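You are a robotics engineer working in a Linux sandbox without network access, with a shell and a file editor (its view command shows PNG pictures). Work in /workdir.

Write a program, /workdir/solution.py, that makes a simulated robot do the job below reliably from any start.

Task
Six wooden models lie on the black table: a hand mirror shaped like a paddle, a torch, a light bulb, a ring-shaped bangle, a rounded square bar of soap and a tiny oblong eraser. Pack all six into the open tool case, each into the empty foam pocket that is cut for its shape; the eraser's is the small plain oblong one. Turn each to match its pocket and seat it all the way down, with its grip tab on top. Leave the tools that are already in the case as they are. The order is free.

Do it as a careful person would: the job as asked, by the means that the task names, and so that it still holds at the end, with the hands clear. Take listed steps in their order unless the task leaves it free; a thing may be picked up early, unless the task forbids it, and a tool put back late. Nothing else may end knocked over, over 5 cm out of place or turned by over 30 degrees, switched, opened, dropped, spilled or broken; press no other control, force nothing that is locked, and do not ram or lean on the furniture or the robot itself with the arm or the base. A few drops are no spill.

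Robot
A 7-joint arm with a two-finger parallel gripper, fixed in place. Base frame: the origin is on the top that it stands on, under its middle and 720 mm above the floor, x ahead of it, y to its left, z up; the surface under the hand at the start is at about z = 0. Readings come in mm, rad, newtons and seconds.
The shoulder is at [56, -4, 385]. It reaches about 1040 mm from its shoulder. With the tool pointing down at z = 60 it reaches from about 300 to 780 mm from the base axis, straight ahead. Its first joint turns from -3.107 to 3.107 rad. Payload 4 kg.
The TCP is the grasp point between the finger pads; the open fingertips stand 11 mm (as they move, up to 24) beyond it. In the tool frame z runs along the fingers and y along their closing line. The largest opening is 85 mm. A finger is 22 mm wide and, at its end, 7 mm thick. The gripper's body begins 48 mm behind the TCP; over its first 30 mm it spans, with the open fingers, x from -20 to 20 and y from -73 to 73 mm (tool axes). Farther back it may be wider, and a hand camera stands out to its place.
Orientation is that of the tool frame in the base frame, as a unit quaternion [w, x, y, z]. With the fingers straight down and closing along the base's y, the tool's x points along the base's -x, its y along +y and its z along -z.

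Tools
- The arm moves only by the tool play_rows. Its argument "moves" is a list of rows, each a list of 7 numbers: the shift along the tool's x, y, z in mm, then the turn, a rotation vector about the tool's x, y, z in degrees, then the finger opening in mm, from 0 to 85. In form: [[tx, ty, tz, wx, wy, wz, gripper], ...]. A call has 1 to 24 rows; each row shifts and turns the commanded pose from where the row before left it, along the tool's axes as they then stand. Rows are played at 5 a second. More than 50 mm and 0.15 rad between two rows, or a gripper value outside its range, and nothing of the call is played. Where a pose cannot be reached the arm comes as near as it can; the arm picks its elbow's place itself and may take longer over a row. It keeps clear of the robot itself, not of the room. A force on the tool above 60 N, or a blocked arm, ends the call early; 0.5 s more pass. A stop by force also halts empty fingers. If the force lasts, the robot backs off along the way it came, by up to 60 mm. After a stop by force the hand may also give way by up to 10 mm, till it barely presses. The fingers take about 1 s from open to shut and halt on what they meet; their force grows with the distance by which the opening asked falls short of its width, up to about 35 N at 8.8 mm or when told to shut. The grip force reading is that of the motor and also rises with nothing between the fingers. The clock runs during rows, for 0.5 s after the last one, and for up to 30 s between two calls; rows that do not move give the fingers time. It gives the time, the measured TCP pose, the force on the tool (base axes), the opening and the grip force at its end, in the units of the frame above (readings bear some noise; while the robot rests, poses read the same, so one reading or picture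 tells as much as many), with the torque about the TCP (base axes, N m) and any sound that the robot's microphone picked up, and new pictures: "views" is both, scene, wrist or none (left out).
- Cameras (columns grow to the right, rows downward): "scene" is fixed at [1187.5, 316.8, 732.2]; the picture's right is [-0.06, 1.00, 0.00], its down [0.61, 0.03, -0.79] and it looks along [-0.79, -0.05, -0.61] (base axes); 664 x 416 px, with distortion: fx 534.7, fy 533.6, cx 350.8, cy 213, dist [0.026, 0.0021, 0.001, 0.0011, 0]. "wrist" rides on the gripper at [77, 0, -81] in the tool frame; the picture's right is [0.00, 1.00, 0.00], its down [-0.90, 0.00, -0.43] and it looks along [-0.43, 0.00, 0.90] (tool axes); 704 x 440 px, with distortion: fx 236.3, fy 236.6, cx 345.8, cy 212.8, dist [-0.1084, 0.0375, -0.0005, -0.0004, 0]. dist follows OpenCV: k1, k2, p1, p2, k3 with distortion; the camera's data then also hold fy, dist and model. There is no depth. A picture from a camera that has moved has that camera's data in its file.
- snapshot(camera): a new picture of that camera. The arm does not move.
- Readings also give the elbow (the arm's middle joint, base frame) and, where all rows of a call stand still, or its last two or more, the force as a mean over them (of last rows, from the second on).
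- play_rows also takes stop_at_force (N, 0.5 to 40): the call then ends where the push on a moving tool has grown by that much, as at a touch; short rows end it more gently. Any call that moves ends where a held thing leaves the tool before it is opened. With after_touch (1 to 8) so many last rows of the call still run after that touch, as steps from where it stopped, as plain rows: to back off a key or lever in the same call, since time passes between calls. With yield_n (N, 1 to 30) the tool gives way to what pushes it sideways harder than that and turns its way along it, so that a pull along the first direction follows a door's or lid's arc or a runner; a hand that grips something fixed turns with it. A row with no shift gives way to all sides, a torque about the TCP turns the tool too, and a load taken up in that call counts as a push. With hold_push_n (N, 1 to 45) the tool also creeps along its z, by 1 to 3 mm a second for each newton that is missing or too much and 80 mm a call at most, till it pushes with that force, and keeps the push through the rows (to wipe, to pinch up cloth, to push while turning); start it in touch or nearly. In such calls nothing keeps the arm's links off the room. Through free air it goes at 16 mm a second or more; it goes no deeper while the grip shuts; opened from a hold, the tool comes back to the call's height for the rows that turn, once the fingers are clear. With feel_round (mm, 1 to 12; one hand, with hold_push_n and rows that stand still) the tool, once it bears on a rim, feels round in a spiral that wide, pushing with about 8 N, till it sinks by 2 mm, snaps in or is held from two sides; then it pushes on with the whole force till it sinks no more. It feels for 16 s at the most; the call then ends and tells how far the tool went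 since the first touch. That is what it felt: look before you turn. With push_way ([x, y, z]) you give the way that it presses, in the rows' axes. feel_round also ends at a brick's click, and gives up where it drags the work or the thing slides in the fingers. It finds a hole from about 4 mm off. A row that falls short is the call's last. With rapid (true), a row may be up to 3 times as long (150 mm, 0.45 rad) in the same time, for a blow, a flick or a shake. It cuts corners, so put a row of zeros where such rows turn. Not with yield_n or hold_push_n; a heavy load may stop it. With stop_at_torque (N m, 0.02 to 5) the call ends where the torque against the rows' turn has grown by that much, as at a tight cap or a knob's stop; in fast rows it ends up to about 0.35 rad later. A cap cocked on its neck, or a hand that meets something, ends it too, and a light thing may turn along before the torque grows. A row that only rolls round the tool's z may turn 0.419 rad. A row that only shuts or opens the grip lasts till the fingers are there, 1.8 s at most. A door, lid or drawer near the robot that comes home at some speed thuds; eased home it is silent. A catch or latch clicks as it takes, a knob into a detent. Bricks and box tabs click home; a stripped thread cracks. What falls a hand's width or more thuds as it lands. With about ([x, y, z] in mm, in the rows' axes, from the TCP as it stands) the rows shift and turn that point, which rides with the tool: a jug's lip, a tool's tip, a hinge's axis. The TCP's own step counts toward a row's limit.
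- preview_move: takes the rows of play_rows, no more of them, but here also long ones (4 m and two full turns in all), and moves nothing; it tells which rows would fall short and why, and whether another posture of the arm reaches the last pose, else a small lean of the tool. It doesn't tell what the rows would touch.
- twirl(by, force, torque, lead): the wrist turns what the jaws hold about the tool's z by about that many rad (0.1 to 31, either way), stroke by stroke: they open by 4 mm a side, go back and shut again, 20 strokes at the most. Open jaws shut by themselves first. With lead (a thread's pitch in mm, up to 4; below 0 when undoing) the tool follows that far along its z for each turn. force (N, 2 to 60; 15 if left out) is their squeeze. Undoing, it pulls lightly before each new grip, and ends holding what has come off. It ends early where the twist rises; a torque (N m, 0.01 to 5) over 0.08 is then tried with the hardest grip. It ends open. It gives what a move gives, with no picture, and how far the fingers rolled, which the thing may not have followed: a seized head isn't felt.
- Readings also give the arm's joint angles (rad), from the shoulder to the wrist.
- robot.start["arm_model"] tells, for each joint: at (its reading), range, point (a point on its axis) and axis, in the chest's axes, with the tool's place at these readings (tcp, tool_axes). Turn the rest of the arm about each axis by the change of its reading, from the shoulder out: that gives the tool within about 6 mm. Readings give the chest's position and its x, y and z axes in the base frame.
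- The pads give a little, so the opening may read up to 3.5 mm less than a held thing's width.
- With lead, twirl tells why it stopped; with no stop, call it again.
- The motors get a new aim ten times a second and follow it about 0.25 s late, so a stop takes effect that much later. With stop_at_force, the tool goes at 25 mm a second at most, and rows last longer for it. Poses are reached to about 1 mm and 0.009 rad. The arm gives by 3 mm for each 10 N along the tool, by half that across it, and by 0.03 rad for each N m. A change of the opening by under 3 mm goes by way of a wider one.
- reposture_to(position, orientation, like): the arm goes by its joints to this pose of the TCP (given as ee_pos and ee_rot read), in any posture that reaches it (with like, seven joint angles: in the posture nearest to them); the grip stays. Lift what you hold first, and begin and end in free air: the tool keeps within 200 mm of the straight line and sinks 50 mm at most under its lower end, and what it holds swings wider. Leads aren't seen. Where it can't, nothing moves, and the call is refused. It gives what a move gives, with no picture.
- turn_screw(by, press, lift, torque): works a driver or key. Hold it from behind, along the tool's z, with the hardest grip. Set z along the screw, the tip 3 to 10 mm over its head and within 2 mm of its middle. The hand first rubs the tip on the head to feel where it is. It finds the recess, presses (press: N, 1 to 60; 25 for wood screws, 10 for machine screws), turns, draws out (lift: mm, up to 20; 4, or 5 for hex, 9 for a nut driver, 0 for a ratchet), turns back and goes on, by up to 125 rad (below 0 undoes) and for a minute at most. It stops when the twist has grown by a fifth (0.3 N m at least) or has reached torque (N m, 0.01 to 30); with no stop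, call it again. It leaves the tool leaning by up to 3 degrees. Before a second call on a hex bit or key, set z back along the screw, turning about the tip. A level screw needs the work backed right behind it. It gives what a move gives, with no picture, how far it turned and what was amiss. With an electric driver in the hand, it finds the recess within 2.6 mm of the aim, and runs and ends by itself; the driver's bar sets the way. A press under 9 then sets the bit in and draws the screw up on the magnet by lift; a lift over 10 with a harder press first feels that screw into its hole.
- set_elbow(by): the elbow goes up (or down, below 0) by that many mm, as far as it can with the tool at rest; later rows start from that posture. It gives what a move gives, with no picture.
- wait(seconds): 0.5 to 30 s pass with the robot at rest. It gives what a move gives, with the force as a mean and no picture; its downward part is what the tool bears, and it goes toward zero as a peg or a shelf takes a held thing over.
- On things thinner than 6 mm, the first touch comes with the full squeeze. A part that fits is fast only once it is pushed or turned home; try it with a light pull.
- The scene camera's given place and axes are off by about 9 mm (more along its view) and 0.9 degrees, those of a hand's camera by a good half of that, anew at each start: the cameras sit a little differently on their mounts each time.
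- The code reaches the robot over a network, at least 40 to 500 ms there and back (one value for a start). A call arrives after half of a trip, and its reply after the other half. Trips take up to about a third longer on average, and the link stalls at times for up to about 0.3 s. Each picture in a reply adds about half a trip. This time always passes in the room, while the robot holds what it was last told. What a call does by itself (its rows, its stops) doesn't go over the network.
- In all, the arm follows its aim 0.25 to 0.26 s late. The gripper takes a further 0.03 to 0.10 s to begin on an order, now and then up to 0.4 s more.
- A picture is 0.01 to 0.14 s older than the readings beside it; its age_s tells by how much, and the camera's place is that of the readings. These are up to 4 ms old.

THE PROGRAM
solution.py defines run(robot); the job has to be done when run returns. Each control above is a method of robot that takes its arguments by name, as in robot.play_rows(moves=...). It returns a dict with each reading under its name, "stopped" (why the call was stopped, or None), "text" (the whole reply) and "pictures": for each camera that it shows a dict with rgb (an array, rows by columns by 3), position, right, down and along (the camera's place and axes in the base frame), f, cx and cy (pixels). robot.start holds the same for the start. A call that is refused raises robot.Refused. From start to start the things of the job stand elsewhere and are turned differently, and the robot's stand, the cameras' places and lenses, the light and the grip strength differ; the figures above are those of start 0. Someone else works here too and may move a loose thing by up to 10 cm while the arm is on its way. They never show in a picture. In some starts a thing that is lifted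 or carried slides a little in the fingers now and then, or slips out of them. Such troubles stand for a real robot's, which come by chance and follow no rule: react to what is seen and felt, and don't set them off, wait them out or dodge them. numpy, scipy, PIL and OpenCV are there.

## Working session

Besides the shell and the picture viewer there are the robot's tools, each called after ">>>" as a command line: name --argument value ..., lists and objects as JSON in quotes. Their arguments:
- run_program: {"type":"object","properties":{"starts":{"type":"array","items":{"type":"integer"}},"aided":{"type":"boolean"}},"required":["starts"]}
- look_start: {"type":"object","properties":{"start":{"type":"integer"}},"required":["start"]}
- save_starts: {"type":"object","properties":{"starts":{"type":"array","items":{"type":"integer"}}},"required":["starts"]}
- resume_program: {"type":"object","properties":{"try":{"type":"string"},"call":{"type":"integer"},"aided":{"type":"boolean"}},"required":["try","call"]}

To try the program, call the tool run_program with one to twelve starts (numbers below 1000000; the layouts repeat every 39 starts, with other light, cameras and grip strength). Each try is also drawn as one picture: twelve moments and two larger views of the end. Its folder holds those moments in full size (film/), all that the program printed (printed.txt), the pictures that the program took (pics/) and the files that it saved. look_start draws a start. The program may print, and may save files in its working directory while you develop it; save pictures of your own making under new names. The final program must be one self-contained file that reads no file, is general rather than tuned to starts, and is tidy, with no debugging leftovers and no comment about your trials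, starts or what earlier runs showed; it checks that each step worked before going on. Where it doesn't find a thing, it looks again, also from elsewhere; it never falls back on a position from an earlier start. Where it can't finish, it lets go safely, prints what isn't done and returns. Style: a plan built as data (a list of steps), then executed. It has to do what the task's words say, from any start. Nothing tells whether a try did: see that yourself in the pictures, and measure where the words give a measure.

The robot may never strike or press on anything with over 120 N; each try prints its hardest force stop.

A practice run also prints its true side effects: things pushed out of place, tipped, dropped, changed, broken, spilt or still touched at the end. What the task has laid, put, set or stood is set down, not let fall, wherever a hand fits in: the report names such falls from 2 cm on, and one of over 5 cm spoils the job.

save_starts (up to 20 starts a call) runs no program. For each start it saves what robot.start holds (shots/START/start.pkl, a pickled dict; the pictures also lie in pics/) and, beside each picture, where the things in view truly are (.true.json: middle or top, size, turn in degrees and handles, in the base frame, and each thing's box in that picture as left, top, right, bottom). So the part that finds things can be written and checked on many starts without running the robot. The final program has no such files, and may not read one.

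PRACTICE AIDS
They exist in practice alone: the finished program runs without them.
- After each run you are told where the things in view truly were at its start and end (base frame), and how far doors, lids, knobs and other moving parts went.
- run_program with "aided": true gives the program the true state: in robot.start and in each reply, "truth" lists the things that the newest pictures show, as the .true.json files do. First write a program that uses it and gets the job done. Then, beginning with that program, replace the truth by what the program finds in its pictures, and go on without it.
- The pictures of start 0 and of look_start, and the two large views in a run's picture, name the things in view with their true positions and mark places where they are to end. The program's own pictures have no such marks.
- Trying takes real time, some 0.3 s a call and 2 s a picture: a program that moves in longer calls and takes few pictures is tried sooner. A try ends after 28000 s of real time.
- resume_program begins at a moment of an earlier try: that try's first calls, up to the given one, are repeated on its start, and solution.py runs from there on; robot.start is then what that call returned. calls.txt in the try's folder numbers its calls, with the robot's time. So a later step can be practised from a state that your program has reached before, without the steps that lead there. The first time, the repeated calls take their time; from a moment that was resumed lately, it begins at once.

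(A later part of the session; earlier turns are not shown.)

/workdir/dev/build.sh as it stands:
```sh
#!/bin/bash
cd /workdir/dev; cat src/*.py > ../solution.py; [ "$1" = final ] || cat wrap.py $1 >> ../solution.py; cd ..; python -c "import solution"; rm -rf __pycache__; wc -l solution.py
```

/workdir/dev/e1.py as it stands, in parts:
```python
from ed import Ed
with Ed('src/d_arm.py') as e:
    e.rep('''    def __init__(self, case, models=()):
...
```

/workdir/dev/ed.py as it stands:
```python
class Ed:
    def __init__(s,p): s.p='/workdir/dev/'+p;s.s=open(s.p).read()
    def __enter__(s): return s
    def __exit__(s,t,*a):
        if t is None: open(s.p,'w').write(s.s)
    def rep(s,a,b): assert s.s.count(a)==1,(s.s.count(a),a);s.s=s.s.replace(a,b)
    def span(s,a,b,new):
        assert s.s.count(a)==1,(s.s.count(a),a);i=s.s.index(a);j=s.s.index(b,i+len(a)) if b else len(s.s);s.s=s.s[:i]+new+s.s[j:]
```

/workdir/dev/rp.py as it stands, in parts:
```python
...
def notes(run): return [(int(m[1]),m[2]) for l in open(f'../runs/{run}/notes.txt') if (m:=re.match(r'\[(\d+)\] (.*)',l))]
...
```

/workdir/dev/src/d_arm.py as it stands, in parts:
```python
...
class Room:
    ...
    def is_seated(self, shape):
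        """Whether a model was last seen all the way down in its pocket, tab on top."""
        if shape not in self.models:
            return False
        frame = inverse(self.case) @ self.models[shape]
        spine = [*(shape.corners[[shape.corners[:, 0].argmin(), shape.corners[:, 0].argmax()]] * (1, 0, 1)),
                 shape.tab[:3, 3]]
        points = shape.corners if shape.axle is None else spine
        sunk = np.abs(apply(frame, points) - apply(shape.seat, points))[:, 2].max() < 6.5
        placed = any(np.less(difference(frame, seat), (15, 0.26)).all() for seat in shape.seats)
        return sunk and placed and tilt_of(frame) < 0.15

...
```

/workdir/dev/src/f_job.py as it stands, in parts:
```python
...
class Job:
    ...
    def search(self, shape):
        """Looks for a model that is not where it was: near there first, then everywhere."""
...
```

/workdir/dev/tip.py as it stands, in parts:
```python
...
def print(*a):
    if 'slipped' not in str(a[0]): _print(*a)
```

View /workdir/dev/m1.png

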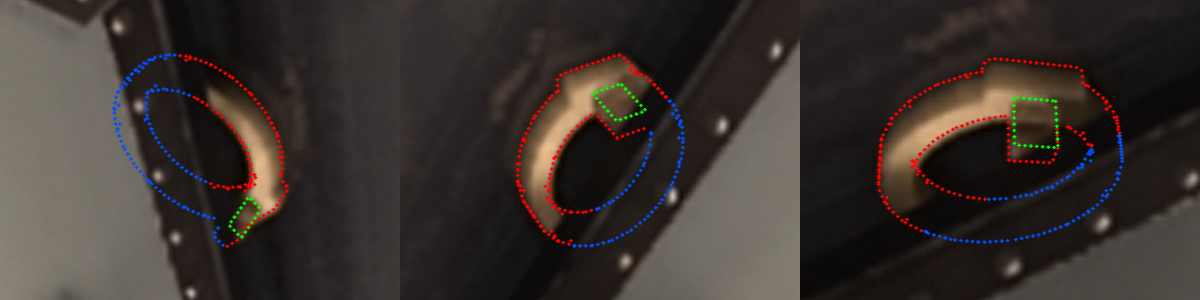

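```bash
cd /workdir/dev; cat > t22.py <<'E'
import re,glob,numpy as np,collections as C
conf=C.defaultdict(list);al=[];miss=C.Counter();n=0;gaps=C.defaultdict(list);held=C.defaultdict(list);seat=C.defaultdict(list)
for f in sorted(glob.glob('../runs/01[0-8]*/notes.txt')+glob.glob('../runs/021*/notes.txt')):
    run=f.split('/')[2]
    for l in open(f):
        w=l.split()
        if len(w)<3: continue
        if w[1]=='survey_table':
            n+=1
            for x in eval(l[l.rindex('['):]): miss[x]+=1;print(run,'missing',x)
        if w[1]=='choose_grip': sh=w[2];W=float(re.search(r'w=(\d+)',l)[1]);z=eval(re.search(r'goal=(\[.*?\])',l)[1])[2]
        if w[1]=='confirm' and z>100 and "'seat'" in l:
            conf[w[2]].append((float(w[-1][:-1]),run));seat[w[2]].append(eval(re.search(r"'seat', (\[.*?\])",l)[1]))
        if w[1]=='align' and z>100: al.append((float(w[-1][:-1]),run,w[0]))
        if w[1]=='grasp': gaps[sh,W].append(float(re.search(r'\((\S+),',l)[1]))
print(n,miss)
np.set_printoptions(precision=1,suppress=True)
for k,v in conf.items(): print(k,len(v),sorted(v)[:3],np.median([x[0] for x in v]),'max seat err',np.abs(seat[k]).max(0))
print('align',len(al),sorted(al)[:8])
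for k,v in sorted(gaps.items()): print(k,len(v),min(v),max(v))
E
python t22.py
```

```text
012_start42 missing bangle
012_start42 missing eraser
80 Counter({'bangle': 1, 'eraser': 1})
bulb 79 [(0.66, '013_start45'), (0.67, '014_start51'), (0.67, '018_start1587')] 0.76 max seat err [3.5 2.1 1.7 3.6 1.8 2.7]
torch 79 [(0.71, '010_start13'), (0.72, '011_start21'), (0.77, '011_start21')] 0.85 max seat err [2.7 2.8 2.3 2.6 0.8 0.6]
mirror 74 [(0.79, '017_start1179'), (0.8, '021_start1960'), (0.82, '010_start16')] 0.89 max seat err [1.6 1.6 2.9 0.9 0.9 0.7]
soap 76 [(0.8, '011_start23'), (0.81, '017_start1183'), (0.83, '010_start18')] 0.91 max seat err [2.3 1.6 2.  2.2 3.1 1.3]
bangle 75 [(0.68, '016_start118'), (0.71, '014_start57'), (0.71, '021_start1972')] 0.75 max seat err [2.1 1.8 3.3 1.5 2.3 2.1]
eraser 73 [(0.72, '017_start1182'), (0.79, '010_start17'), (0.79, '016_start102')] 0.85 max seat err [8.1 1.3 2.3 2.2 2.1 2.5]
align 462 [(0.64, '010_start17', '[88]'), (0.69, '010_start10', '[247]'), (0.7, '010_start8', '[91]'), (0.7, '011_start25', '[466]'), (0.71, '011_start23', '[285]'), (0.72, '010_start17', '[54]'), (0.73, '011_start23', '[182]'), (0.74, '010_start10', '[51]')]
('bangle', 7.0) 78 6.3 7.4
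('bangle', 8.0) 1 11.5 11.5
('bangle', 12.0) 17 11.7 12.2
('bulb', 8.0) 79 6.3 7.5
('bulb', 26.0) 25 25.6 26.7
('bulb', 56.0) 6 53.5 54.9
('bulb', 57.0) 2 55.2 55.5
('eraser', 5.0) 80 4.5 5.5
('eraser', 22.0) 13 21.8 22.2
('eraser', 24.0) 2 23.5 23.6
('mirror', 7.0) 90 6.4 7.2
('mirror', 44.0) 29 43.7 44.3
('soap', 7.0) 62 6.5 7.2
('soap', 36.0) 27 35.7 36.3
('soap', 39.0) 2 38.9 39.1
('soap', 62.0) 2 62.1 62.2
('torch', 7.0) 49 6.5 7.4
('torch', 33.0) 4 29.7 34.9
('torch', 50.0) 98 49.4 50.4
```

```bash
cd /workdir/dev; cat > t22.py <<'E'
from ed import Ed
with Ed('src/d_arm.py') as e:
    e.rep("(15, 0.26)","(7.5, 0.17)")
E
python t22.py; ./build.sh final; cat > lint.py <<'E'
import ast,re,collections
src=open('../solution.py').read();T=ast.parse(src)
loads=collections.Counter([n.id for n in ast.walk(T) if isinstance(n,ast.Name) and isinstance(n.ctx,ast.Load)]+[n.attr for n in ast.walk(T) if isinstance(n,ast.Attribute) and isinstance(n.ctx,ast.Load)])
for n in ast.walk(T):
    if isinstance(n,(ast.FunctionDef,ast.ClassDef)) and not loads[n.name] and n.name not in('run','__init__'): print('unused def',n.name)
    if isinstance(n,(ast.Import,ast.ImportFrom)):
        for a in n.names:
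            if not loads[a.asname or a.name]: print('unused import',a.name)
    if isinstance(n,ast.Name) and isinstance(n.ctx,ast.Store) and not loads[n.id] and n.id!='_': print('unused name',n.id,n.lineno)
    if isinstance(n,ast.Attribute) and isinstance(n.ctx,ast.Store) and not loads[n.attr]: print('unused attr',n.attr)
    if isinstance(n,ast.FunctionDef):
        u={x.id for x in ast.walk(n) if isinstance(x,ast.Name) and isinstance(x.ctx,ast.Load)}
        for a in [x.arg for x in n.args.args]+[x.id for x in ast.walk(n) if isinstance(x,ast.Name) and isinstance(x.ctx,ast.Store)]:
            if a not in u and a not in('_','self'): print('unused local',n.name,a)
print('max line',max(map(len,src.split('\n'))),'over 120:',[i+1 for i,l in enumerate(src.split('\n')) if len(l)>120])
print([l.strip() for l in src.split('\n') if re.search(r'truth|open\(|pickle|print\(|imwrite|TODO|trial|debug',l)])
E
python lint.py; ./build.sh
```

```text
1891 solution.py
unused local carry shape
unused attr shade
max line 117 over 120: []
['print(f"{task.name}: {setback}")', 'print(f"Not packed: {\', \'.join(left)}." if left else "All six models are in their pockets.")']
1963 solution.py
```

>>> run_program --starts '[1951,1953,1955,1957,1959,1961,1963,1965,1967,1969]' --aided true

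```text
start 1951: the program ran to its end; ended at 759 s after 335 calls; force stops 0; side effects: none; picture: runs/025_start1951/film.png
truly, at the start (base frame, mm): wooden hand mirror middle [566.0, 466.0, 18.0], turned 152.0 degrees; mirror pocket top [494.0, 4.0, 189.0], turned 0.0 degrees; wooden bangle middle [32.0, 386.0, 16.0], turned -162.0 degrees; bangle pocket top [486.0, 98.0, 191.0], turned 60.0 degrees; wooden eraser middle [302.0, 728.0, 16.0], turned 77.0 degrees; eraser pocket top [404.0, 53.0, 193.0], turned -90.0 degrees; wooden soap bar middle [203.0, 743.0, 20.0], turned -119.0 degrees; soap pocket top [580.0, 99.0, 185.0], turned -90.0 degrees; wooden light bulb middle [219.0, 515.0, 38.0], turned 131.0 degrees; bulb pocket top [571.0, 179.0, 165.0], turned -128.0 degrees; wooden torch middle [407.0, 783.0, 29.0], turned 90.0 degrees; torch pocket top [642.0, 256.0, 173.0], turned 180.0 degrees; near case latch middle [333.0, 376.0, 168.0], turned to 176.0 degrees (shut 0.0, open 176.0); wooden screwdriver middle [376.0, 255.0, 205.0], turned 180.0 degrees; large wooden spanner middle [388.0, 182.0, 211.0], turned 1.0 degrees; wooden perfume bottle middle [307.0, 46.0, 209.0], turned 92.0 degrees
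truly, at the end (base frame, mm): wooden hand mirror middle [495.0, 3.0, 207.0], turned 0.0 degrees; mirror pocket top [494.0, 4.0, 189.0], turned 0.0 degrees; wooden bangle middle [486.0, 98.0, 207.0], turned 60.0 degrees; bangle pocket top [486.0, 98.0, 191.0], turned 60.0 degrees; wooden eraser middle [404.0, 53.0, 208.0], turned -90.0 degrees; eraser pocket top [404.0, 53.0, 193.0], turned -90.0 degrees; wooden soap bar middle [580.0, 100.0, 204.0], turned 90.0 degrees; soap pocket top [580.0, 99.0, 185.0], turned -90.0 degrees; wooden light bulb middle [572.0, 177.0, 203.0], turned -128.0 degrees; bulb pocket top [571.0, 179.0, 165.0], turned -128.0 degrees; wooden torch middle [643.0, 256.0, 201.0], turned 180.0 degrees; torch pocket top [642.0, 256.0, 173.0], turned 180.0 degrees; wooden screwdriver middle [376.0, 255.0, 205.0], turned 180.0 degrees; large wooden spanner middle [388.0, 182.0, 211.0], turned 1.0 degrees; near case latch middle [333.0, 376.0, 168.0], turned to 176.0 degrees (shut 0.0, open 176.0); far case latch middle [693.0, 376.0, 168.0], turned to 176.0 degrees (shut 0.0, open 176.0)
truly, parts that move: near case latch turns from 0 (shut) to 176 (open) degrees: 176 at the start, 176 to 176 on the way, 176 at the end; far case latch turns from 0 (shut) to 176 (open) degrees: 176 at the start, 176 to 176 on the way, 176 at the end; near stay arm turns from -4 (shut) to 175 (open) degrees: -0 at the start, -0 to -0 on the way, -0 at the end
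pack the torch: it slipped out of the fingers
pack the torch: it slipped out of the fingers
pack the soap: it slipped out of the fingers
All six models are in their pockets.

start 1953: the program ran to its end; ended at 706 s after 338 calls; force stops 0; side effects: none; picture: runs/025_start1953/film.png
truly, at the start (base frame, mm): wooden hand mirror middle [708.0, 185.0, 18.0], turned -3.0 degrees; mirror pocket top [494.0, -247.0, 189.0], turned 0.0 degrees; wooden bangle middle [13.0, 456.0, 16.0], turned 170.0 degrees; bangle pocket top [486.0, -152.0, 191.0], turned 60.0 degrees; wooden eraser middle [177.0, 447.0, 16.0], turned -61.0 degrees; eraser pocket top [404.0, -197.0, 193.0], turned -90.0 degrees; wooden soap bar middle [341.0, 402.0, 20.0], turned -137.0 degrees; soap pocket top [580.0, -151.0, 185.0], turned -90.0 degrees; wooden light bulb middle [205.0, 336.0, 38.0], turned 97.0 degrees; bulb pocket top [571.0, -71.0, 165.0], turned -128.0 degrees; wooden torch middle [574.0, 373.0, 29.0], turned 168.0 degrees; torch pocket top [642.0, 6.0, 173.0], turned 180.0 degrees; near case latch middle [333.0, 126.0, 168.0], turned to 176.0 degrees (shut 0.0, open 176.0); wooden screwdriver middle [376.0, 5.0, 205.0], turned 180.0 degrees; large wooden spanner middle [388.0, -68.0, 211.0], turned 1.0 degrees; far case latch middle [693.0, 126.0, 168.0], turned to 176.0 degrees (shut 0.0, open 176.0)
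truly, at the end (base frame, mm): wooden hand mirror middle [495.0, -247.0, 207.0], turned 0.0 degrees; mirror pocket top [494.0, -247.0, 189.0], turned 0.0 degrees; wooden bangle middle [486.0, -153.0, 207.0], turned 61.0 degrees; bangle pocket top [486.0, -152.0, 191.0], turned 60.0 degrees; wooden eraser middle [404.0, -197.0, 208.0], turned -90.0 degrees; eraser pocket top [404.0, -197.0, 193.0], turned -90.0 degrees; wooden soap bar middle [579.0, -151.0, 204.0], turned 90.0 degrees; soap pocket top [580.0, -151.0, 185.0], turned -90.0 degrees; wooden light bulb middle [573.0, -72.0, 203.0], turned -128.0 degrees; bulb pocket top [571.0, -71.0, 165.0], turned -128.0 degrees; wooden torch middle [642.0, 5.0, 201.0], turned 180.0 degrees; torch pocket top [642.0, 6.0, 173.0], turned 180.0 degrees; wooden screwdriver middle [376.0, 5.0, 205.0], turned 180.0 degrees; large wooden spanner middle [388.0, -68.0, 211.0], turned 1.0 degrees; near case latch middle [333.0, 126.0, 168.0], turned to 176.0 degrees (shut 0.0, open 176.0); far case latch middle [693.0, 126.0, 168.0], turned to 176.0 degrees (shut 0.0, open 176.0)
truly, parts that move: near case latch turns from 0 (shut) to 176 (open) degrees: 176 at the start, 176 to 176 on the way, 176 at the end; far case latch turns from 0 (shut) to 176 (open) degrees: 176 at the start, 176 to 176 on the way, 176 at the end; far stay arm turns from -4 (shut) to 175 (open) degrees: -0 at the start, -0 to -0 on the way, -0 at the end; tool case lid turns from 0 (shut) to 94 (open) degrees: 93.9 at the start, 93.9 to 93.9 on the way, 93.9 at the end; near stay arm turns from -4 (shut) to 175 (open) degrees: -0 at the start, -0 to -0 on the way, -0 at the end
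pack the mirror: it slipped out of the fingers
pack the eraser: the fingers shut to 0 mm instead of 5 mm
pack the eraser: it slipped out of the fingers
All six models are in their pockets.

start 1955: the program ran to its end; ended at 773 s after 350 calls; force stops 0; side effects: none; picture: runs/025_start1955/film.png
truly, at the start (base frame, mm): wooden hand mirror middle [548.0, 227.0, 18.0], turned -125.0 degrees; mirror pocket top [877.0, -179.0, 189.0], turned 45.0 degrees; wooden bangle middle [363.0, -266.0, 16.0], turned -32.0 degrees; bangle pocket top [805.0, -117.0, 191.0], turned 105.0 degrees; wooden eraser middle [429.0, 57.0, 16.0], turned -88.0 degrees; eraser pocket top [778.0, -207.0, 193.0], turned -45.0 degrees; wooden soap bar middle [268.0, 306.0, 20.0], turned 131.0 degrees; soap pocket top [870.0, -50.0, 185.0], turned -45.0 degrees; wooden light bulb middle [302.0, -24.0, 38.0], turned -99.0 degrees; bulb pocket top [807.0, 0.0, 165.0], turned -83.0 degrees; wooden torch middle [371.0, 399.0, 29.0], turned 144.0 degrees; torch pocket top [803.0, 104.0, 173.0], turned -135.0 degrees; near case latch middle [500.0, -29.0, 168.0], turned to 176.0 degrees (shut 0.0, open 176.0); wooden screwdriver middle [616.0, -84.0, 205.0], turned -135.0 degrees; far case latch middle [755.0, 226.0, 168.0], turned to 176.0 degrees (shut 0.0, open 176.0); large wooden spanner middle [676.0, -128.0, 211.0], turned 46.0 degrees
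truly, at the end (base frame, mm): wooden hand mirror middle [878.0, -178.0, 207.0], turned 45.0 degrees; mirror pocket top [877.0, -179.0, 189.0], turned 45.0 degrees; wooden bangle middle [804.0, -117.0, 207.0], turned 105.0 degrees; bangle pocket top [805.0, -117.0, 191.0], turned 105.0 degrees; wooden eraser middle [779.0, -207.0, 208.0], turned -45.0 degrees; eraser pocket top [778.0, -207.0, 193.0], turned -45.0 degrees; wooden soap bar middle [871.0, -50.0, 204.0], turned 45.0 degrees; soap pocket top [870.0, -50.0, 185.0], turned -45.0 degrees; wooden light bulb middle [809.0, 1.0, 203.0], turned -83.0 degrees; bulb pocket top [807.0, 0.0, 165.0], turned -83.0 degrees; wooden torch middle [803.0, 105.0, 201.0], turned -135.0 degrees; torch pocket top [803.0, 104.0, 173.0], turned -135.0 degrees; wooden screwdriver middle [616.0, -84.0, 205.0], turned -135.0 degrees; near case latch middle [500.0, -29.0, 168.0], turned to 176.0 degrees (shut 0.0, open 176.0); large wooden spanner middle [676.0, -128.0, 211.0], turned 46.0 degrees; wooden perfume bottle middle [714.0, -281.0, 209.0], turned 137.0 degrees
truly, parts that move: near case latch turns from 0 (shut) to 176 (open) degrees: 176 at the start, 176 to 176 on the way, 176 at the end; far case latch turns from 0 (shut) to 176 (open) degrees: 176 at the start, 176 to 176 on the way, 176 at the end; near stay arm turns from -4 (shut) to 175 (open) degrees: -0 at the start, -0 to -0 on the way, -0 at the end; red sunglasses left temple turns from 88 (shut) to 0 (open) degrees: -0 at the start, -0 to -0 on the way, -0 at the end; red sunglasses right temple turns from 88 (shut) to 0 (open) degrees: 0 at the start, 0 to 0 on the way, 0 at the end; near stay link turns from 0 (shut) to 178 (open) degrees: -0 at the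 start, -0 to -0 on the way, -0 at the end; tool case lid turns from 0 (shut) to 94 (open) degrees: 93.9 at the start, 93.9 to 93.9 on the way, 93.9 at the end
pack the mirror: it has been moved
All six models are in their pockets.

start 1957: the program ran to its end; ended at 633 s after 269 calls; force stops 0; side effects: none; picture: runs/025_start1957/film.png
truly, at the start (base frame, mm): wooden hand mirror middle [465.0, 390.0, 18.0], turned 120.0 degrees; mirror pocket top [494.0, -47.0, 189.0], turned 0.0 degrees; wooden bangle middle [30.0, 636.0, 16.0], turned -3.0 degrees; bangle pocket top [486.0, 48.0, 191.0], turned 60.0 degrees; wooden eraser middle [232.0, 597.0, 16.0], turned 115.0 degrees; eraser pocket top [404.0, 3.0, 193.0], turned -90.0 degrees; wooden soap bar middle [498.0, 712.0, 20.0], turned -173.0 degrees; soap pocket top [580.0, 49.0, 185.0], turned -90.0 degrees; wooden light bulb middle [218.0, 390.0, 38.0], turned -32.0 degrees; bulb pocket top [571.0, 129.0, 165.0], turned -128.0 degrees; wooden torch middle [435.0, 589.0, 29.0], turned -6.0 degrees; torch pocket top [642.0, 206.0, 173.0], turned 180.0 degrees; wooden screwdriver middle [376.0, 205.0, 205.0], turned 180.0 degrees; large wooden spanner middle [388.0, 132.0, 211.0], turned 1.0 degrees; tool case middle [513.0, 73.0, 135.0], turned -90.0 degrees; near case latch middle [333.0, 326.0, 168.0], turned to 176.0 degrees (shut 0.0, open 176.0)
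truly, at the end (base frame, mm): wooden hand mirror middle [495.0, -47.0, 207.0], turned 0.0 degrees; mirror pocket top [494.0, -47.0, 189.0], turned 0.0 degrees; wooden bangle middle [485.0, 50.0, 207.0], turned 61.0 degrees; bangle pocket top [486.0, 48.0, 191.0], turned 60.0 degrees; wooden eraser middle [404.0, 3.0, 208.0], turned 90.0 degrees; eraser pocket top [404.0, 3.0, 193.0], turned -90.0 degrees; wooden soap bar middle [582.0, 49.0, 204.0], turned -180.0 degrees; soap pocket top [580.0, 49.0, 185.0], turned -90.0 degrees; wooden light bulb middle [572.0, 128.0, 203.0], turned -128.0 degrees; bulb pocket top [571.0, 129.0, 165.0], turned -128.0 degrees; wooden torch middle [643.0, 206.0, 201.0], turned 180.0 degrees; torch pocket top [642.0, 206.0, 173.0], turned 180.0 degrees; large wooden spanner middle [388.0, 132.0, 211.0], turned 1.0 degrees; wooden screwdriver middle [376.0, 205.0, 205.0], turned 180.0 degrees; wooden perfume bottle middle [307.0, -4.0, 209.0], turned 92.0 degrees; perfume bottle cap middle [307.0, -41.0, 197.0], turned 90.0 degrees
truly, parts that move: near case latch turns from 0 (shut) to 176 (open) degrees: 176 at the start, 176 to 176 on the way, 176 at the end; far case latch turns from 0 (shut) to 176 (open) degrees: 176 at the start, 176 to 176 on the way, 176 at the end
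pack the soap: it slipped out of the fingers
All six models are in their pockets.

start 1959: the program ran to its end; ended at 1156 s after 498 calls; force stops 0; side effects: none; picture: runs/025_start1959/film.png
truly, at the start (base frame, mm): wooden hand mirror middle [475.0, -142.0, 18.0], turned 143.0 degrees; mirror pocket top [494.0, -546.0, 189.0], turned 0.0 degrees; wooden bangle middle [116.0, -292.0, 16.0], turned 92.0 degrees; bangle pocket top [486.0, -452.0, 191.0], turned 60.0 degrees; wooden eraser middle [184.0, 285.0, 16.0], turned 72.0 degrees; eraser pocket top [404.0, -497.0, 193.0], turned -90.0 degrees; wooden soap bar middle [363.0, 182.0, 20.0], turned -37.0 degrees; soap pocket top [580.0, -451.0, 185.0], turned -90.0 degrees; wooden light bulb middle [285.0, -83.0, 38.0], turned 102.0 degrees; wooden torch middle [619.0, 143.0, 29.0], turned 70.0 degrees; torch pocket top [642.0, -294.0, 173.0], turned 180.0 degrees; large wooden spanner middle [388.0, -368.0, 211.0], turned 1.0 degrees; wooden screwdriver middle [376.0, -295.0, 205.0], turned 180.0 degrees; wooden perfume bottle middle [307.0, -504.0, 209.0], turned 92.0 degrees; near stay arm middle [188.0, -544.0, 262.0], turned to -0.0 degrees (shut -4.0, open 175.0); near case latch middle [333.0, -174.0, 168.0], turned to 176.0 degrees (shut 0.0, open 176.0)
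truly, at the end (base frame, mm): wooden hand mirror middle [495.0, -547.0, 207.0], turned 0.0 degrees; mirror pocket top [494.0, -546.0, 189.0], turned 0.0 degrees; wooden bangle middle [487.0, -453.0, 207.0], turned 60.0 degrees; bangle pocket top [486.0, -452.0, 191.0], turned 60.0 degrees; wooden eraser middle [404.0, -497.0, 208.0], turned -90.0 degrees; eraser pocket top [404.0, -497.0, 193.0], turned -90.0 degrees; wooden soap bar middle [580.0, -450.0, 204.0], turned -180.0 degrees; soap pocket top [580.0, -451.0, 185.0], turned -90.0 degrees; wooden light bulb middle [572.0, -373.0, 203.0], turned -128.0 degrees; bulb pocket top [571.0, -371.0, 165.0], turned -128.0 degrees; wooden torch middle [643.0, -295.0, 201.0], turned 180.0 degrees; torch pocket top [642.0, -294.0, 173.0], turned -180.0 degrees; wooden screwdriver middle [376.0, -295.0, 205.0], turned 180.0 degrees; near case latch middle [333.0, -174.0, 168.0], turned to 176.0 degrees (shut 0.0, open 176.0); far case latch middle [693.0, -174.0, 168.0], turned to 176.0 degrees (shut 0.0, open 176.0); large wooden spanner middle [388.0, -368.0, 211.0], turned 1.0 degrees
truly, parts that move: near stay arm turns from -4 (shut) to 175 (open) degrees: -0 at the start, -0 to -0 on the way, -0 at the end; near case latch turns from 0 (shut) to 176 (open) degrees: 176 at the start, 176 to 176 on the way, 176 at the end; far case latch turns from 0 (shut) to 176 (open) degrees: 176 at the start, 176 to 176 on the way, 176 at the end; red sunglasses left temple turns from 88 (shut) to 0 (open) degrees: -0 at the start, -0 to -0 on the way, -0 at the end; red sunglasses right temple turns from 88 (shut) to 0 (open) degrees: 0 at the start, 0 to 0 on the way, 0 at the end; far stay arm turns from -4 (shut) to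 175 (open) degrees: -0 at the start, -0 to -0 on the way, -0 at the end; tool case lid turns from 0 (shut) to 94 (open) degrees: 93.9 at the start, 93.9 to 93.9 on the way, 93.9 at the end; near stay link turns from 0 (shut) to 178 (open) degrees: -0 at the start, -0 to -0 on the way, -0 at the end
pack the bulb: it slipped out of the fingers
pack the bulb: it slipped out of the fingers
pack the bulb: it slipped out of the fingers
pack the torch: it slipped out of the fingers
All six models are in their pockets.

start 1961: the program ran to its end; ended at 667 s after 311 calls; force stops 0; side effects: none; picture: runs/025_start1961/film.png
truly, at the start (base frame, mm): wooden hand mirror middle [221.0, 315.0, 18.0], turned -43.0 degrees; mirror pocket top [306.0, 747.0, 189.0], turned -180.0 degrees; wooden bangle middle [798.0, 309.0, 16.0], turned -20.0 degrees; bangle pocket top [314.0, 652.0, 191.0], turned -120.0 degrees; wooden eraser middle [500.0, 338.0, 16.0], turned -91.0 degrees; eraser pocket top [396.0, 697.0, 193.0], turned 90.0 degrees; wooden soap bar middle [521.0, 134.0, 20.0], turned -87.0 degrees; soap pocket top [220.0, 651.0, 185.0], turned 90.0 degrees; wooden light bulb middle [564.0, 26.0, 38.0], turned -21.0 degrees; bulb pocket top [229.0, 571.0, 165.0], turned 52.0 degrees; wooden torch middle [384.0, -99.0, 29.0], turned -74.0 degrees; torch pocket top [158.0, 494.0, 173.0], turned 0.0 degrees; sunglasses middle [-159.0, 300.0, 329.0], turned 88.0 degrees; far case latch middle [107.0, 374.0, 168.0], turned to 176.0 degrees (shut 0.0, open 176.0); red sunglasses right temple middle [-231.0, 371.0, 334.0], turned to 0.0 degrees (shut 88.0, open 0.0); wooden pen middle [52.0, 630.0, 212.0], turned 90.0 degrees
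truly, at the end (base frame, mm): wooden hand mirror middle [306.0, 748.0, 207.0], turned -180.0 degrees; mirror pocket top [306.0, 747.0, 189.0], turned -180.0 degrees; wooden bangle middle [313.0, 651.0, 207.0], turned -120.0 degrees; bangle pocket top [314.0, 652.0, 191.0], turned -120.0 degrees; wooden eraser middle [395.0, 696.0, 208.0], turned -90.0 degrees; eraser pocket top [396.0, 697.0, 193.0], turned 90.0 degrees; wooden soap bar middle [219.0, 653.0, 204.0], turned 0.0 degrees; soap pocket top [220.0, 651.0, 185.0], turned 90.0 degrees; wooden light bulb middle [229.0, 573.0, 203.0], turned 52.0 degrees; wooden torch middle [158.0, 495.0, 201.0], turned 0.0 degrees; torch pocket top [158.0, 494.0, 173.0], turned 0.0 degrees; wooden screwdriver middle [424.0, 495.0, 205.0], turned 0.0 degrees; large wooden spanner middle [412.0, 568.0, 211.0], turned -179.0 degrees; near case latch middle [467.0, 374.0, 168.0], turned to 176.0 degrees (shut 0.0, open 176.0); far case latch middle [107.0, 374.0, 168.0], turned to 176.0 degrees (shut 0.0, open 176.0); tool case middle [287.0, 627.0, 135.0], turned 90.0 degrees
truly, parts that move: far case latch turns from 0 (shut) to 176 (open) degrees: 176 at the start, 176 to 176 on the way, 176 at the end; red sunglasses right temple turns from 88 (shut) to 0 (open) degrees: 0 at the start, 0 to 0 on the way, 0 at the end; near case latch turns from 0 (shut) to 176 (open) degrees: 176 at the start, 176 to 176 on the way, 176 at the end; near stay arm turns from -4 (shut) to 175 (open) degrees: -0 at the start, -0 to -0 on the way, -0 at the end; far stay arm turns from -4 (shut) to 175 (open) degrees: -0 at the start, -0 to -0 on the way, -0 at the end
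pack the eraser: the fingers shut to 0 mm instead of 22 mm
All six models are in their pockets.

start 1963: the program ran to its end; ended at 625 s after 284 calls; force stops 0; side effects: none; picture: runs/025_start1963/film.png
truly, at the start (base frame, mm): wooden hand mirror middle [668.0, 347.0, 18.0], turned -45.0 degrees; mirror pocket top [494.0, -97.0, 189.0], turned 0.0 degrees; wooden bangle middle [18.0, 467.0, 16.0], turned 146.0 degrees; bangle pocket top [486.0, -2.0, 191.0], turned 60.0 degrees; wooden eraser middle [273.0, 470.0, 16.0], turned 164.0 degrees; eraser pocket top [404.0, -47.0, 193.0], turned -90.0 degrees; wooden soap bar middle [334.0, 609.0, 20.0], turned -89.0 degrees; soap pocket top [580.0, -1.0, 185.0], turned -90.0 degrees; wooden light bulb middle [292.0, 396.0, 38.0], turned 9.0 degrees; bulb pocket top [571.0, 79.0, 165.0], turned -128.0 degrees; wooden torch middle [677.0, 662.0, 29.0], turned -118.0 degrees; torch pocket top [642.0, 156.0, 173.0], turned 180.0 degrees; near case latch middle [333.0, 276.0, 168.0], turned to 176.0 degrees (shut 0.0, open 176.0)
truly, at the end (base frame, mm): wooden hand mirror middle [494.0, -96.0, 207.0], turned 0.0 degrees; mirror pocket top [494.0, -97.0, 189.0], turned 0.0 degrees; wooden bangle middle [486.0, -2.0, 207.0], turned 59.0 degrees; bangle pocket top [486.0, -2.0, 191.0], turned 60.0 degrees; wooden eraser middle [405.0, -47.0, 208.0], turned 90.0 degrees; eraser pocket top [404.0, -47.0, 193.0], turned -90.0 degrees; wooden soap bar middle [580.0, -1.0, 204.0], turned 180.0 degrees; soap pocket top [580.0, -1.0, 185.0], turned -90.0 degrees; wooden light bulb middle [574.0, 79.0, 203.0], turned -129.0 degrees; bulb pocket top [571.0, 79.0, 165.0], turned -128.0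 degrees; wooden torch middle [642.0, 157.0, 201.0], turned -180.0 degrees; torch pocket top [642.0, 156.0, 173.0], turned 180.0 degrees; wooden screwdriver middle [376.0, 155.0, 205.0], turned 180.0 degrees; large wooden spanner middle [388.0, 82.0, 211.0], turned 1.0 degrees; near case latch middle [333.0, 276.0, 168.0], turned to 176.0 degrees (shut 0.0, open 176.0); far case latch middle [693.0, 276.0, 168.0], turned to 176.0 degrees (shut 0.0, open 176.0)
truly, parts that move: near case latch turns from 0 (shut) to 176 (open) degrees: 176 at the start, 176 to 176 on the way, 176 at the end; far case latch turns from 0 (shut) to 176 (open) degrees: 176 at the start, 176 to 176 on the way, 176 at the end; far stay arm turns from -4 (shut) to 175 (open) degrees: -0 at the start, -0 to -0 on the way, -0 at the end; far stay link turns from 0 (shut) to 178 (open) degrees: -0 at the start, -0 to -0 on the way, -0 at the end; tool case lid turns from 0 (shut) to 94 (open) degrees: 93.9 at the start, 93.9 to 93.9 on the way, 93.9 at the end; near stay arm turns from -4 (shut) to 175 (open) degrees: -0 at the start, -0 to -0 on the way, -0 at the end
pack the torch: it has been moved
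All six models are in their pockets.

start 1965: the program ran to its end; ended at 683 s after 301 calls; force stops 0; side effects: none; picture: runs/025_start1965/film.png
truly, at the start (base frame, mm): wooden hand mirror middle [429.0, 458.0, 18.0], turned 51.0 degrees; mirror pocket top [807.0, -107.0, 189.0], turned 45.0 degrees; wooden bangle middle [278.0, -228.0, 16.0], turned -40.0 degrees; bangle pocket top [734.0, -46.0, 191.0], turned 105.0 degrees; eraser pocket top [708.0, -136.0, 193.0], turned -45.0 degrees; wooden soap bar middle [126.0, 315.0, 20.0], turned 82.0 degrees; soap pocket top [800.0, 21.0, 185.0], turned -45.0 degrees; wooden light bulb middle [280.0, 127.0, 38.0], turned -139.0 degrees; bulb pocket top [737.0, 71.0, 165.0], turned -83.0 degrees; wooden torch middle [212.0, 520.0, 29.0], turned 127.0 degrees; torch pocket top [733.0, 175.0, 173.0], turned -135.0 degrees; near stay arm middle [588.0, -322.0, 262.0], turned to -0.0 degrees (shut -4.0, open 175.0); wooden perfume bottle middle [644.0, -210.0, 209.0], turned 137.0 degrees; near stay link middle [677.0, -406.0, 357.0], turned to -0.0 degrees (shut 0.0, open 178.0); large wooden spanner middle [605.0, -57.0, 211.0], turned 46.0 degrees; near case latch middle [429.0, 42.0, 168.0], turned to 176.0 degrees (shut 0.0, open 176.0)
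truly, at the end (base frame, mm): wooden hand mirror middle [807.0, -108.0, 207.0], turned 45.0 degrees; mirror pocket top [807.0, -107.0, 189.0], turned 45.0 degrees; wooden bangle middle [734.0, -46.0, 207.0], turned 105.0 degrees; bangle pocket top [734.0, -46.0, 191.0], turned 105.0 degrees; wooden eraser middle [708.0, -136.0, 208.0], turned -45.0 degrees; eraser pocket top [708.0, -136.0, 193.0], turned -45.0 degrees; wooden soap bar middle [799.0, 21.0, 204.0], turned 135.0 degrees; soap pocket top [800.0, 21.0, 185.0], turned -45.0 degrees; wooden light bulb middle [738.0, 72.0, 203.0], turned -83.0 degrees; bulb pocket top [737.0, 71.0, 165.0], turned -83.0 degrees; wooden torch middle [734.0, 174.0, 201.0], turned -134.0 degrees; torch pocket top [733.0, 175.0, 173.0], turned -135.0 degrees; wooden screwdriver middle [545.0, -13.0, 205.0], turned -135.0 degrees; near case latch middle [429.0, 42.0, 168.0], turned to 176.0 degrees (shut 0.0, open 176.0); far case latch middle [684.0, 297.0, 168.0], turned to 176.0 degrees (shut 0.0, open 176.0); large wooden spanner middle [605.0, -57.0, 211.0], turned 46.0 degrees
truly, parts that move: near stay arm turns from -4 (shut) to 175 (open) degrees: -0 at the start, -0 to -0 on the way, -0 at the end; near stay link turns from 0 (shut) to 178 (open) degrees: -0 at the start, -0 to -0 on the way, -0 at the end; near case latch turns from 0 (shut) to 176 (open) degrees: 176 at the start, 176 to 176 on the way, 176 at the end; far case latch turns from 0 (shut) to 176 (open) degrees: 176 at the start, 176 to 176 on the way, 176 at the end; red sunglasses left temple turns from 88 (shut) to 0 (open) degrees: -0 at the start, -0 to -0 on the way, -0 at the end; red sunglasses right temple turns from 88 (shut) to 0 (open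) degrees: 0 at the start, 0 to 0 on the way, 0 at the end
pack the soap: it slipped out of the fingers
pack the soap: it slipped out of the fingers
All six models are in their pockets.

start 1967: the program ran to its end; ended at 574 s after 240 calls; force stops 0; side effects: none; picture: runs/025_start1967/film.png
truly, at the start (base frame, mm): wooden hand mirror middle [468.0, 336.0, 18.0], turned 44.0 degrees; mirror pocket top [494.0, -97.0, 189.0], turned 0.0 degrees; wooden bangle middle [90.0, 441.0, 16.0], turned -122.0 degrees; bangle pocket top [486.0, -2.0, 191.0], turned 60.0 degrees; wooden eraser middle [178.0, 326.0, 16.0], turned -113.0 degrees; eraser pocket top [404.0, -47.0, 193.0], turned -90.0 degrees; wooden soap bar middle [265.0, 657.0, 20.0], turned -111.0 degrees; soap pocket top [580.0, -1.0, 185.0], turned -90.0 degrees; wooden light bulb middle [224.0, 442.0, 38.0], turned 103.0 degrees; bulb pocket top [571.0, 79.0, 165.0], turned -128.0 degrees; wooden torch middle [599.0, 703.0, 29.0], turned 178.0 degrees; torch pocket top [642.0, 156.0, 173.0], turned 180.0 degrees; near case latch middle [333.0, 276.0, 168.0], turned to 176.0 degrees (shut 0.0, open 176.0); wooden screwdriver middle [376.0, 155.0, 205.0], turned 180.0 degrees; large wooden spanner middle [388.0, 82.0, 211.0], turned 1.0 degrees
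truly, at the end (base frame, mm): wooden hand mirror middle [494.0, -96.0, 207.0], turned 0.0 degrees; mirror pocket top [494.0, -97.0, 189.0], turned 0.0 degrees; wooden bangle middle [486.0, -1.0, 207.0], turned 60.0 degrees; bangle pocket top [486.0, -2.0, 191.0], turned 60.0 degrees; wooden eraser middle [405.0, -46.0, 208.0], turned 90.0 degrees; eraser pocket top [404.0, -47.0, 193.0], turned -90.0 degrees; wooden soap bar middle [580.0, -1.0, 204.0], turned 90.0 degrees; soap pocket top [580.0, -1.0, 185.0], turned -90.0 degrees; wooden light bulb middle [572.0, 78.0, 203.0], turned -128.0 degrees; bulb pocket top [571.0, 79.0, 165.0], turned -128.0 degrees; wooden torch middle [642.0, 156.0, 201.0], turned -180.0 degrees; torch pocket top [642.0, 156.0, 173.0], turned 180.0 degrees; large wooden spanner middle [388.0, 82.0, 211.0], turned 1.0 degrees; wooden screwdriver middle [376.0, 155.0, 205.0], turned 180.0 degrees; wooden perfume bottle middle [307.0, -54.0, 209.0], turned 92.0 degrees; perfume bottle cap middle [307.0, -91.0, 197.0], turned 90.0 degrees
truly, parts that move: near case latch turns from 0 (shut) to 176 (open) degrees: 176 at the start, 176 to 176 on the way, 176 at the end; far case latch turns from 0 (shut) to 176 (open) degrees: 176 at the start, 176 to 176 on the way, 176 at the end
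All six models are in their pockets.

start 1969: the program ran to its end; ended at 970 s after 445 calls; force stops 0; side effects: none; picture: runs/025_start1969/film.png
truly, at the start (base frame, mm): wooden hand mirror middle [379.0, 330.0, 18.0], turned -82.0 degrees; mirror pocket top [877.0, -178.0, 189.0], turned 45.0 degrees; wooden bangle middle [186.0, -230.0, 16.0], turned 62.0 degrees; bangle pocket top [805.0, -117.0, 191.0], turned 105.0 degrees; wooden eraser middle [204.0, 227.0, 16.0], turned 143.0 degrees; eraser pocket top [778.0, -206.0, 193.0], turned -45.0 degrees; wooden soap bar middle [453.0, 111.0, 20.0], turned -58.0 degrees; soap pocket top [870.0, -49.0, 185.0], turned -45.0 degrees; wooden light bulb middle [402.0, 19.0, 38.0], turned -130.0 degrees; wooden torch middle [535.0, 480.0, 29.0], turned -84.0 degrees; torch pocket top [803.0, 105.0, 173.0], turned -135.0 degrees; near case latch middle [500.0, -29.0, 168.0], turned to 176.0 degrees (shut 0.0, open 176.0); wooden screwdriver middle [616.0, -84.0, 205.0], turned -135.0 degrees
truly, at the end (base frame, mm): wooden hand mirror middle [878.0, -179.0, 207.0], turned 45.0 degrees; mirror pocket top [877.0, -178.0, 189.0], turned 45.0 degrees; wooden bangle middle [804.0, -117.0, 207.0], turned 105.0 degrees; bangle pocket top [805.0, -117.0, 191.0], turned 105.0 degrees; wooden eraser middle [778.0, -208.0, 208.0], turned -44.0 degrees; eraser pocket top [778.0, -206.0, 193.0], turned -45.0 degrees; wooden soap bar middle [870.0, -49.0, 204.0], turned -45.0 degrees; soap pocket top [870.0, -49.0, 185.0], turned -45.0 degrees; wooden light bulb middle [808.0, 1.0, 203.0], turned -83.0 degrees; bulb pocket top [807.0, 1.0, 165.0], turned -83.0 degrees; wooden torch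 middle [804.0, 105.0, 201.0], turned -135.0 degrees; torch pocket top [803.0, 105.0, 173.0], turned -135.0 degrees; wooden screwdriver middle [616.0, -84.0, 205.0], turned -135.0 degrees; near case latch middle [500.0, -29.0, 168.0], turned to 176.0 degrees (shut 0.0, open 176.0); large wooden spanner middle [676.0, -127.0, 211.0], turned 46.0 degrees; wooden perfume bottle middle [714.0, -280.0, 209.0], turned 137.0 degrees
truly, parts that move: near case latch turns from 0 (shut) to 176 (open) degrees: 176 at the start, 176 to 176 on the way, 176 at the end; far case latch turns from 0 (shut) to 176 (open) degrees: 176 at the start, 176 to 176 on the way, 176 at the end; near stay arm turns from -4 (shut) to 175 (open) degrees: -0 at the start, -0 to -0 on the way, -0 at the end; red sunglasses left temple turns from 88 (shut) to 0 (open) degrees: -0 at the start, -0 to -0 on the way, -0 at the end; red sunglasses right temple turns from 88 (shut) to 0 (open) degrees: 0 at the start, 0 to 0 on the way, 0 at the end; tool case lid turns from 0 (shut) to 94 (open) degrees: 93.9 at the start, 93.9 to 93.9 on the way, 93.9 at the end; far stay link turns from 0 (shut) to 178 (open) degrees: -0 at the start, -0 to -0 on the way, -0 at the end; near stay link turns from 0 (shut) to 178 (open) degrees: -0 at the start, -0 to -0 on the way, -0 at the end
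pack the torch: it slipped out of the fingers
All six models are in their pockets.
```

```bash
cd /workdir/dev; python an.py 025; for r in 1953 1961; do grep -B2 -A4 "SETBACK grasp" ../runs/025_start$r/notes.txt | grep -E "approach|inspect|SETB" | cut -c1-150; done; grep -h spot_case ../runs/025*/notes.txt | cut -c1-80
```

```text
025_start1951 70:stage torch w7 l30 >0 | 83:meas torch err [-0.1, -0.5, -6.1] 0/3 | 85:meas torch err [0.4, -0.1, -5.8] 0/3 | 105:SLIP | 126:SLIP | 218:SLIP
025_start1953 104:stage mirror w7 l30 >0 | 142:SLIP | 261:SETB grasp the fingers shut to 0 mm ins | 279:SLIP
025_start1955 40:stage bulb w8 l35 >0 | 136:stage mirror w7 l-5 >0 | 141:SETB approach it has been moved | 149:stage mirror w7 l-5 >0 | 243:stage bangle w7 l-0 >0
025_start1957 150:SLIP
025_start1959 44:SLIP | 63:lies 97 | 63:stage bulb w26 l60 >0 | 120:lies 110 | 120:stage bulb w26 l77 >28 | 146:lies 62 | 146:stage bulb w26 l60 >0 | 211:lies 117 | 211:stage torch w33 l0 >80 | 245:lies 80 | 245:stage torch w50 l35 >0 | 284:SLIP | 298:lies 20 | 330:stage mirror w44 l-15 >0
025_start1961 96:stage mirror w7 l25 >0 | 190:stage bangle w7 l25 >0 | 264:SETB grasp the fingers shut to 0 mm ins
025_start1963 68:stage torch w7 l45 >0 | 73:SETB approach it has been moved | 84:lies 40 | 84:stage torch w7 l50 >0
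025_start1965 156:SLIP | 181:SLIP
025_start1967 
025_start1969 41:stage bulb w8 l20 >0 | 119:SLIP | 137:insp torch err [-0.3, 0.5, 1.3] 123/129 | 137:stage torch w33 l-12 >117 | 141:appr torch err [-0.5, 0.5, 1.5] 124/129 | 145:meas torch err [-0.4, -0.4, 2.3] 124/131 | 149:meas torch err [0.1, -0.1, -2.7] 117/124 | 151:meas torch err [0.2, 0.3, -2.8] 117/124 | 167:lies 117 | 167:stage torch w33 l-2 >80 | 196:insp torch err [6.5, -3.8, -7.4] 173/80 | 196:stage torch w33 l-3 >117 | 201:appr torch err [6.5, -3.7, -7.5] 173/80 | 205:meas torch err [7.6, -4.2, -11.6] 173/68 | 212:meas torch err [2.9, -6.2, -12.3] 117/4 | 214:meas torch err [3.2, -6.5, -12.8] 117/4 | 340:stage bangle w7 l15 >0 | 416:meas eraser err [0.2, -0.5, 6.6] 0/4 | 418:meas eraser err [0.1, 0.1, 7.1] 0/4 | 421:short eraser 6.9 | 423:meas eraser err [-0.1, -0.2, 7.1] 0/4 | 425:meas eraser err [0.2, -0.4, 6.8] 1/4 | 428:short eraser 6.5
[258] approach eraser t=538 cpu=0.3 est-true [0.3, -0.1, -0.2] yaw 0.2 tilt 0.1/0 true [177.0, 447.0, 16.0] z [0.0, 31.0]
[261] SETBACK grasp the fingers shut to 0 mm instead of 5 mm
[268] inspect eraser t=557 cpu=1.9 est-true [-0.7, 0.0, -0.8] yaw -0.0 tilt 0.0/0 true [111.0, 516.0, 16.0] z [0.0, 31.0]
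[261] approach eraser t=564 cpu=0.6 est-true [-0.2, 0.4, -0.0] yaw -0.1 tilt 0.1/0 true [500.0, 338.0, 16.0] z [0.0, 31.0]
[264] SETBACK grasp the fingers shut to 0 mm instead of 22 mm
[272] inspect eraser t=587 cpu=1.3 est-true [-0.5, 0.1, -0.4] yaw 0.3 tilt 0.0/0 true [562.0, 354.0, 16.0] z [0.0, 31.0]
[2] spot_case  t=1 cpu=3.8 ([5.2, -7.3, 0.2, -0.2, 0.0, 0.8], 'mount', [0.0, 0.0
[2] spot_case  t=1 cpu=4.3 ([0.8, -0.4, -0.1, -0.1, -0.0, -0.3], 'mount', [0.0, 
[2] spot_case  t=1 cpu=4.1 ([26.1, 10.7, 0.0, 0.1, 0.0, 0.7], 'mount', [-0.0, 0.
[2] spot_case  t=1 cpu=3.4 ([2.6, -5.1, 0.5, -0.2, -0.1, 0.2], 'mount', [0.0, 0.
[2] spot_case  t=1 cpu=4.2 ([-3.8, -7.2, 0.6, -0.1, 0.1, -0.8], 'mount', [0.0, -
[2] spot_case  t=1 cpu=3.9 ([43.4, -51.5, 0.1, -0.3, -0.2, 0.8], 'mount', [0.0, 
[2] spot_case  t=1 cpu=4.4 ([5.2, -9.3, 0.1, -0.3, 0.1, -0.6], 'mount', [-0.0, -
[2] spot_case  t=1 cpu=4.6 ([7.6, 12.2, 0.2, 0.0, 0.1, 0.2], 'mount', [0.0, 0.0,
[2] spot_case  t=1 cpu=3.4 ([2.3, -12.7, 0.0, -0.2, -0.1, -0.4], 'mount', [-0.0,
[2] spot_case  t=1 cpu=4.6 ([4.0, 2.6, 0.1, -0.0, 0.1, 0.2], 'mount', [0.0, -0.0
```

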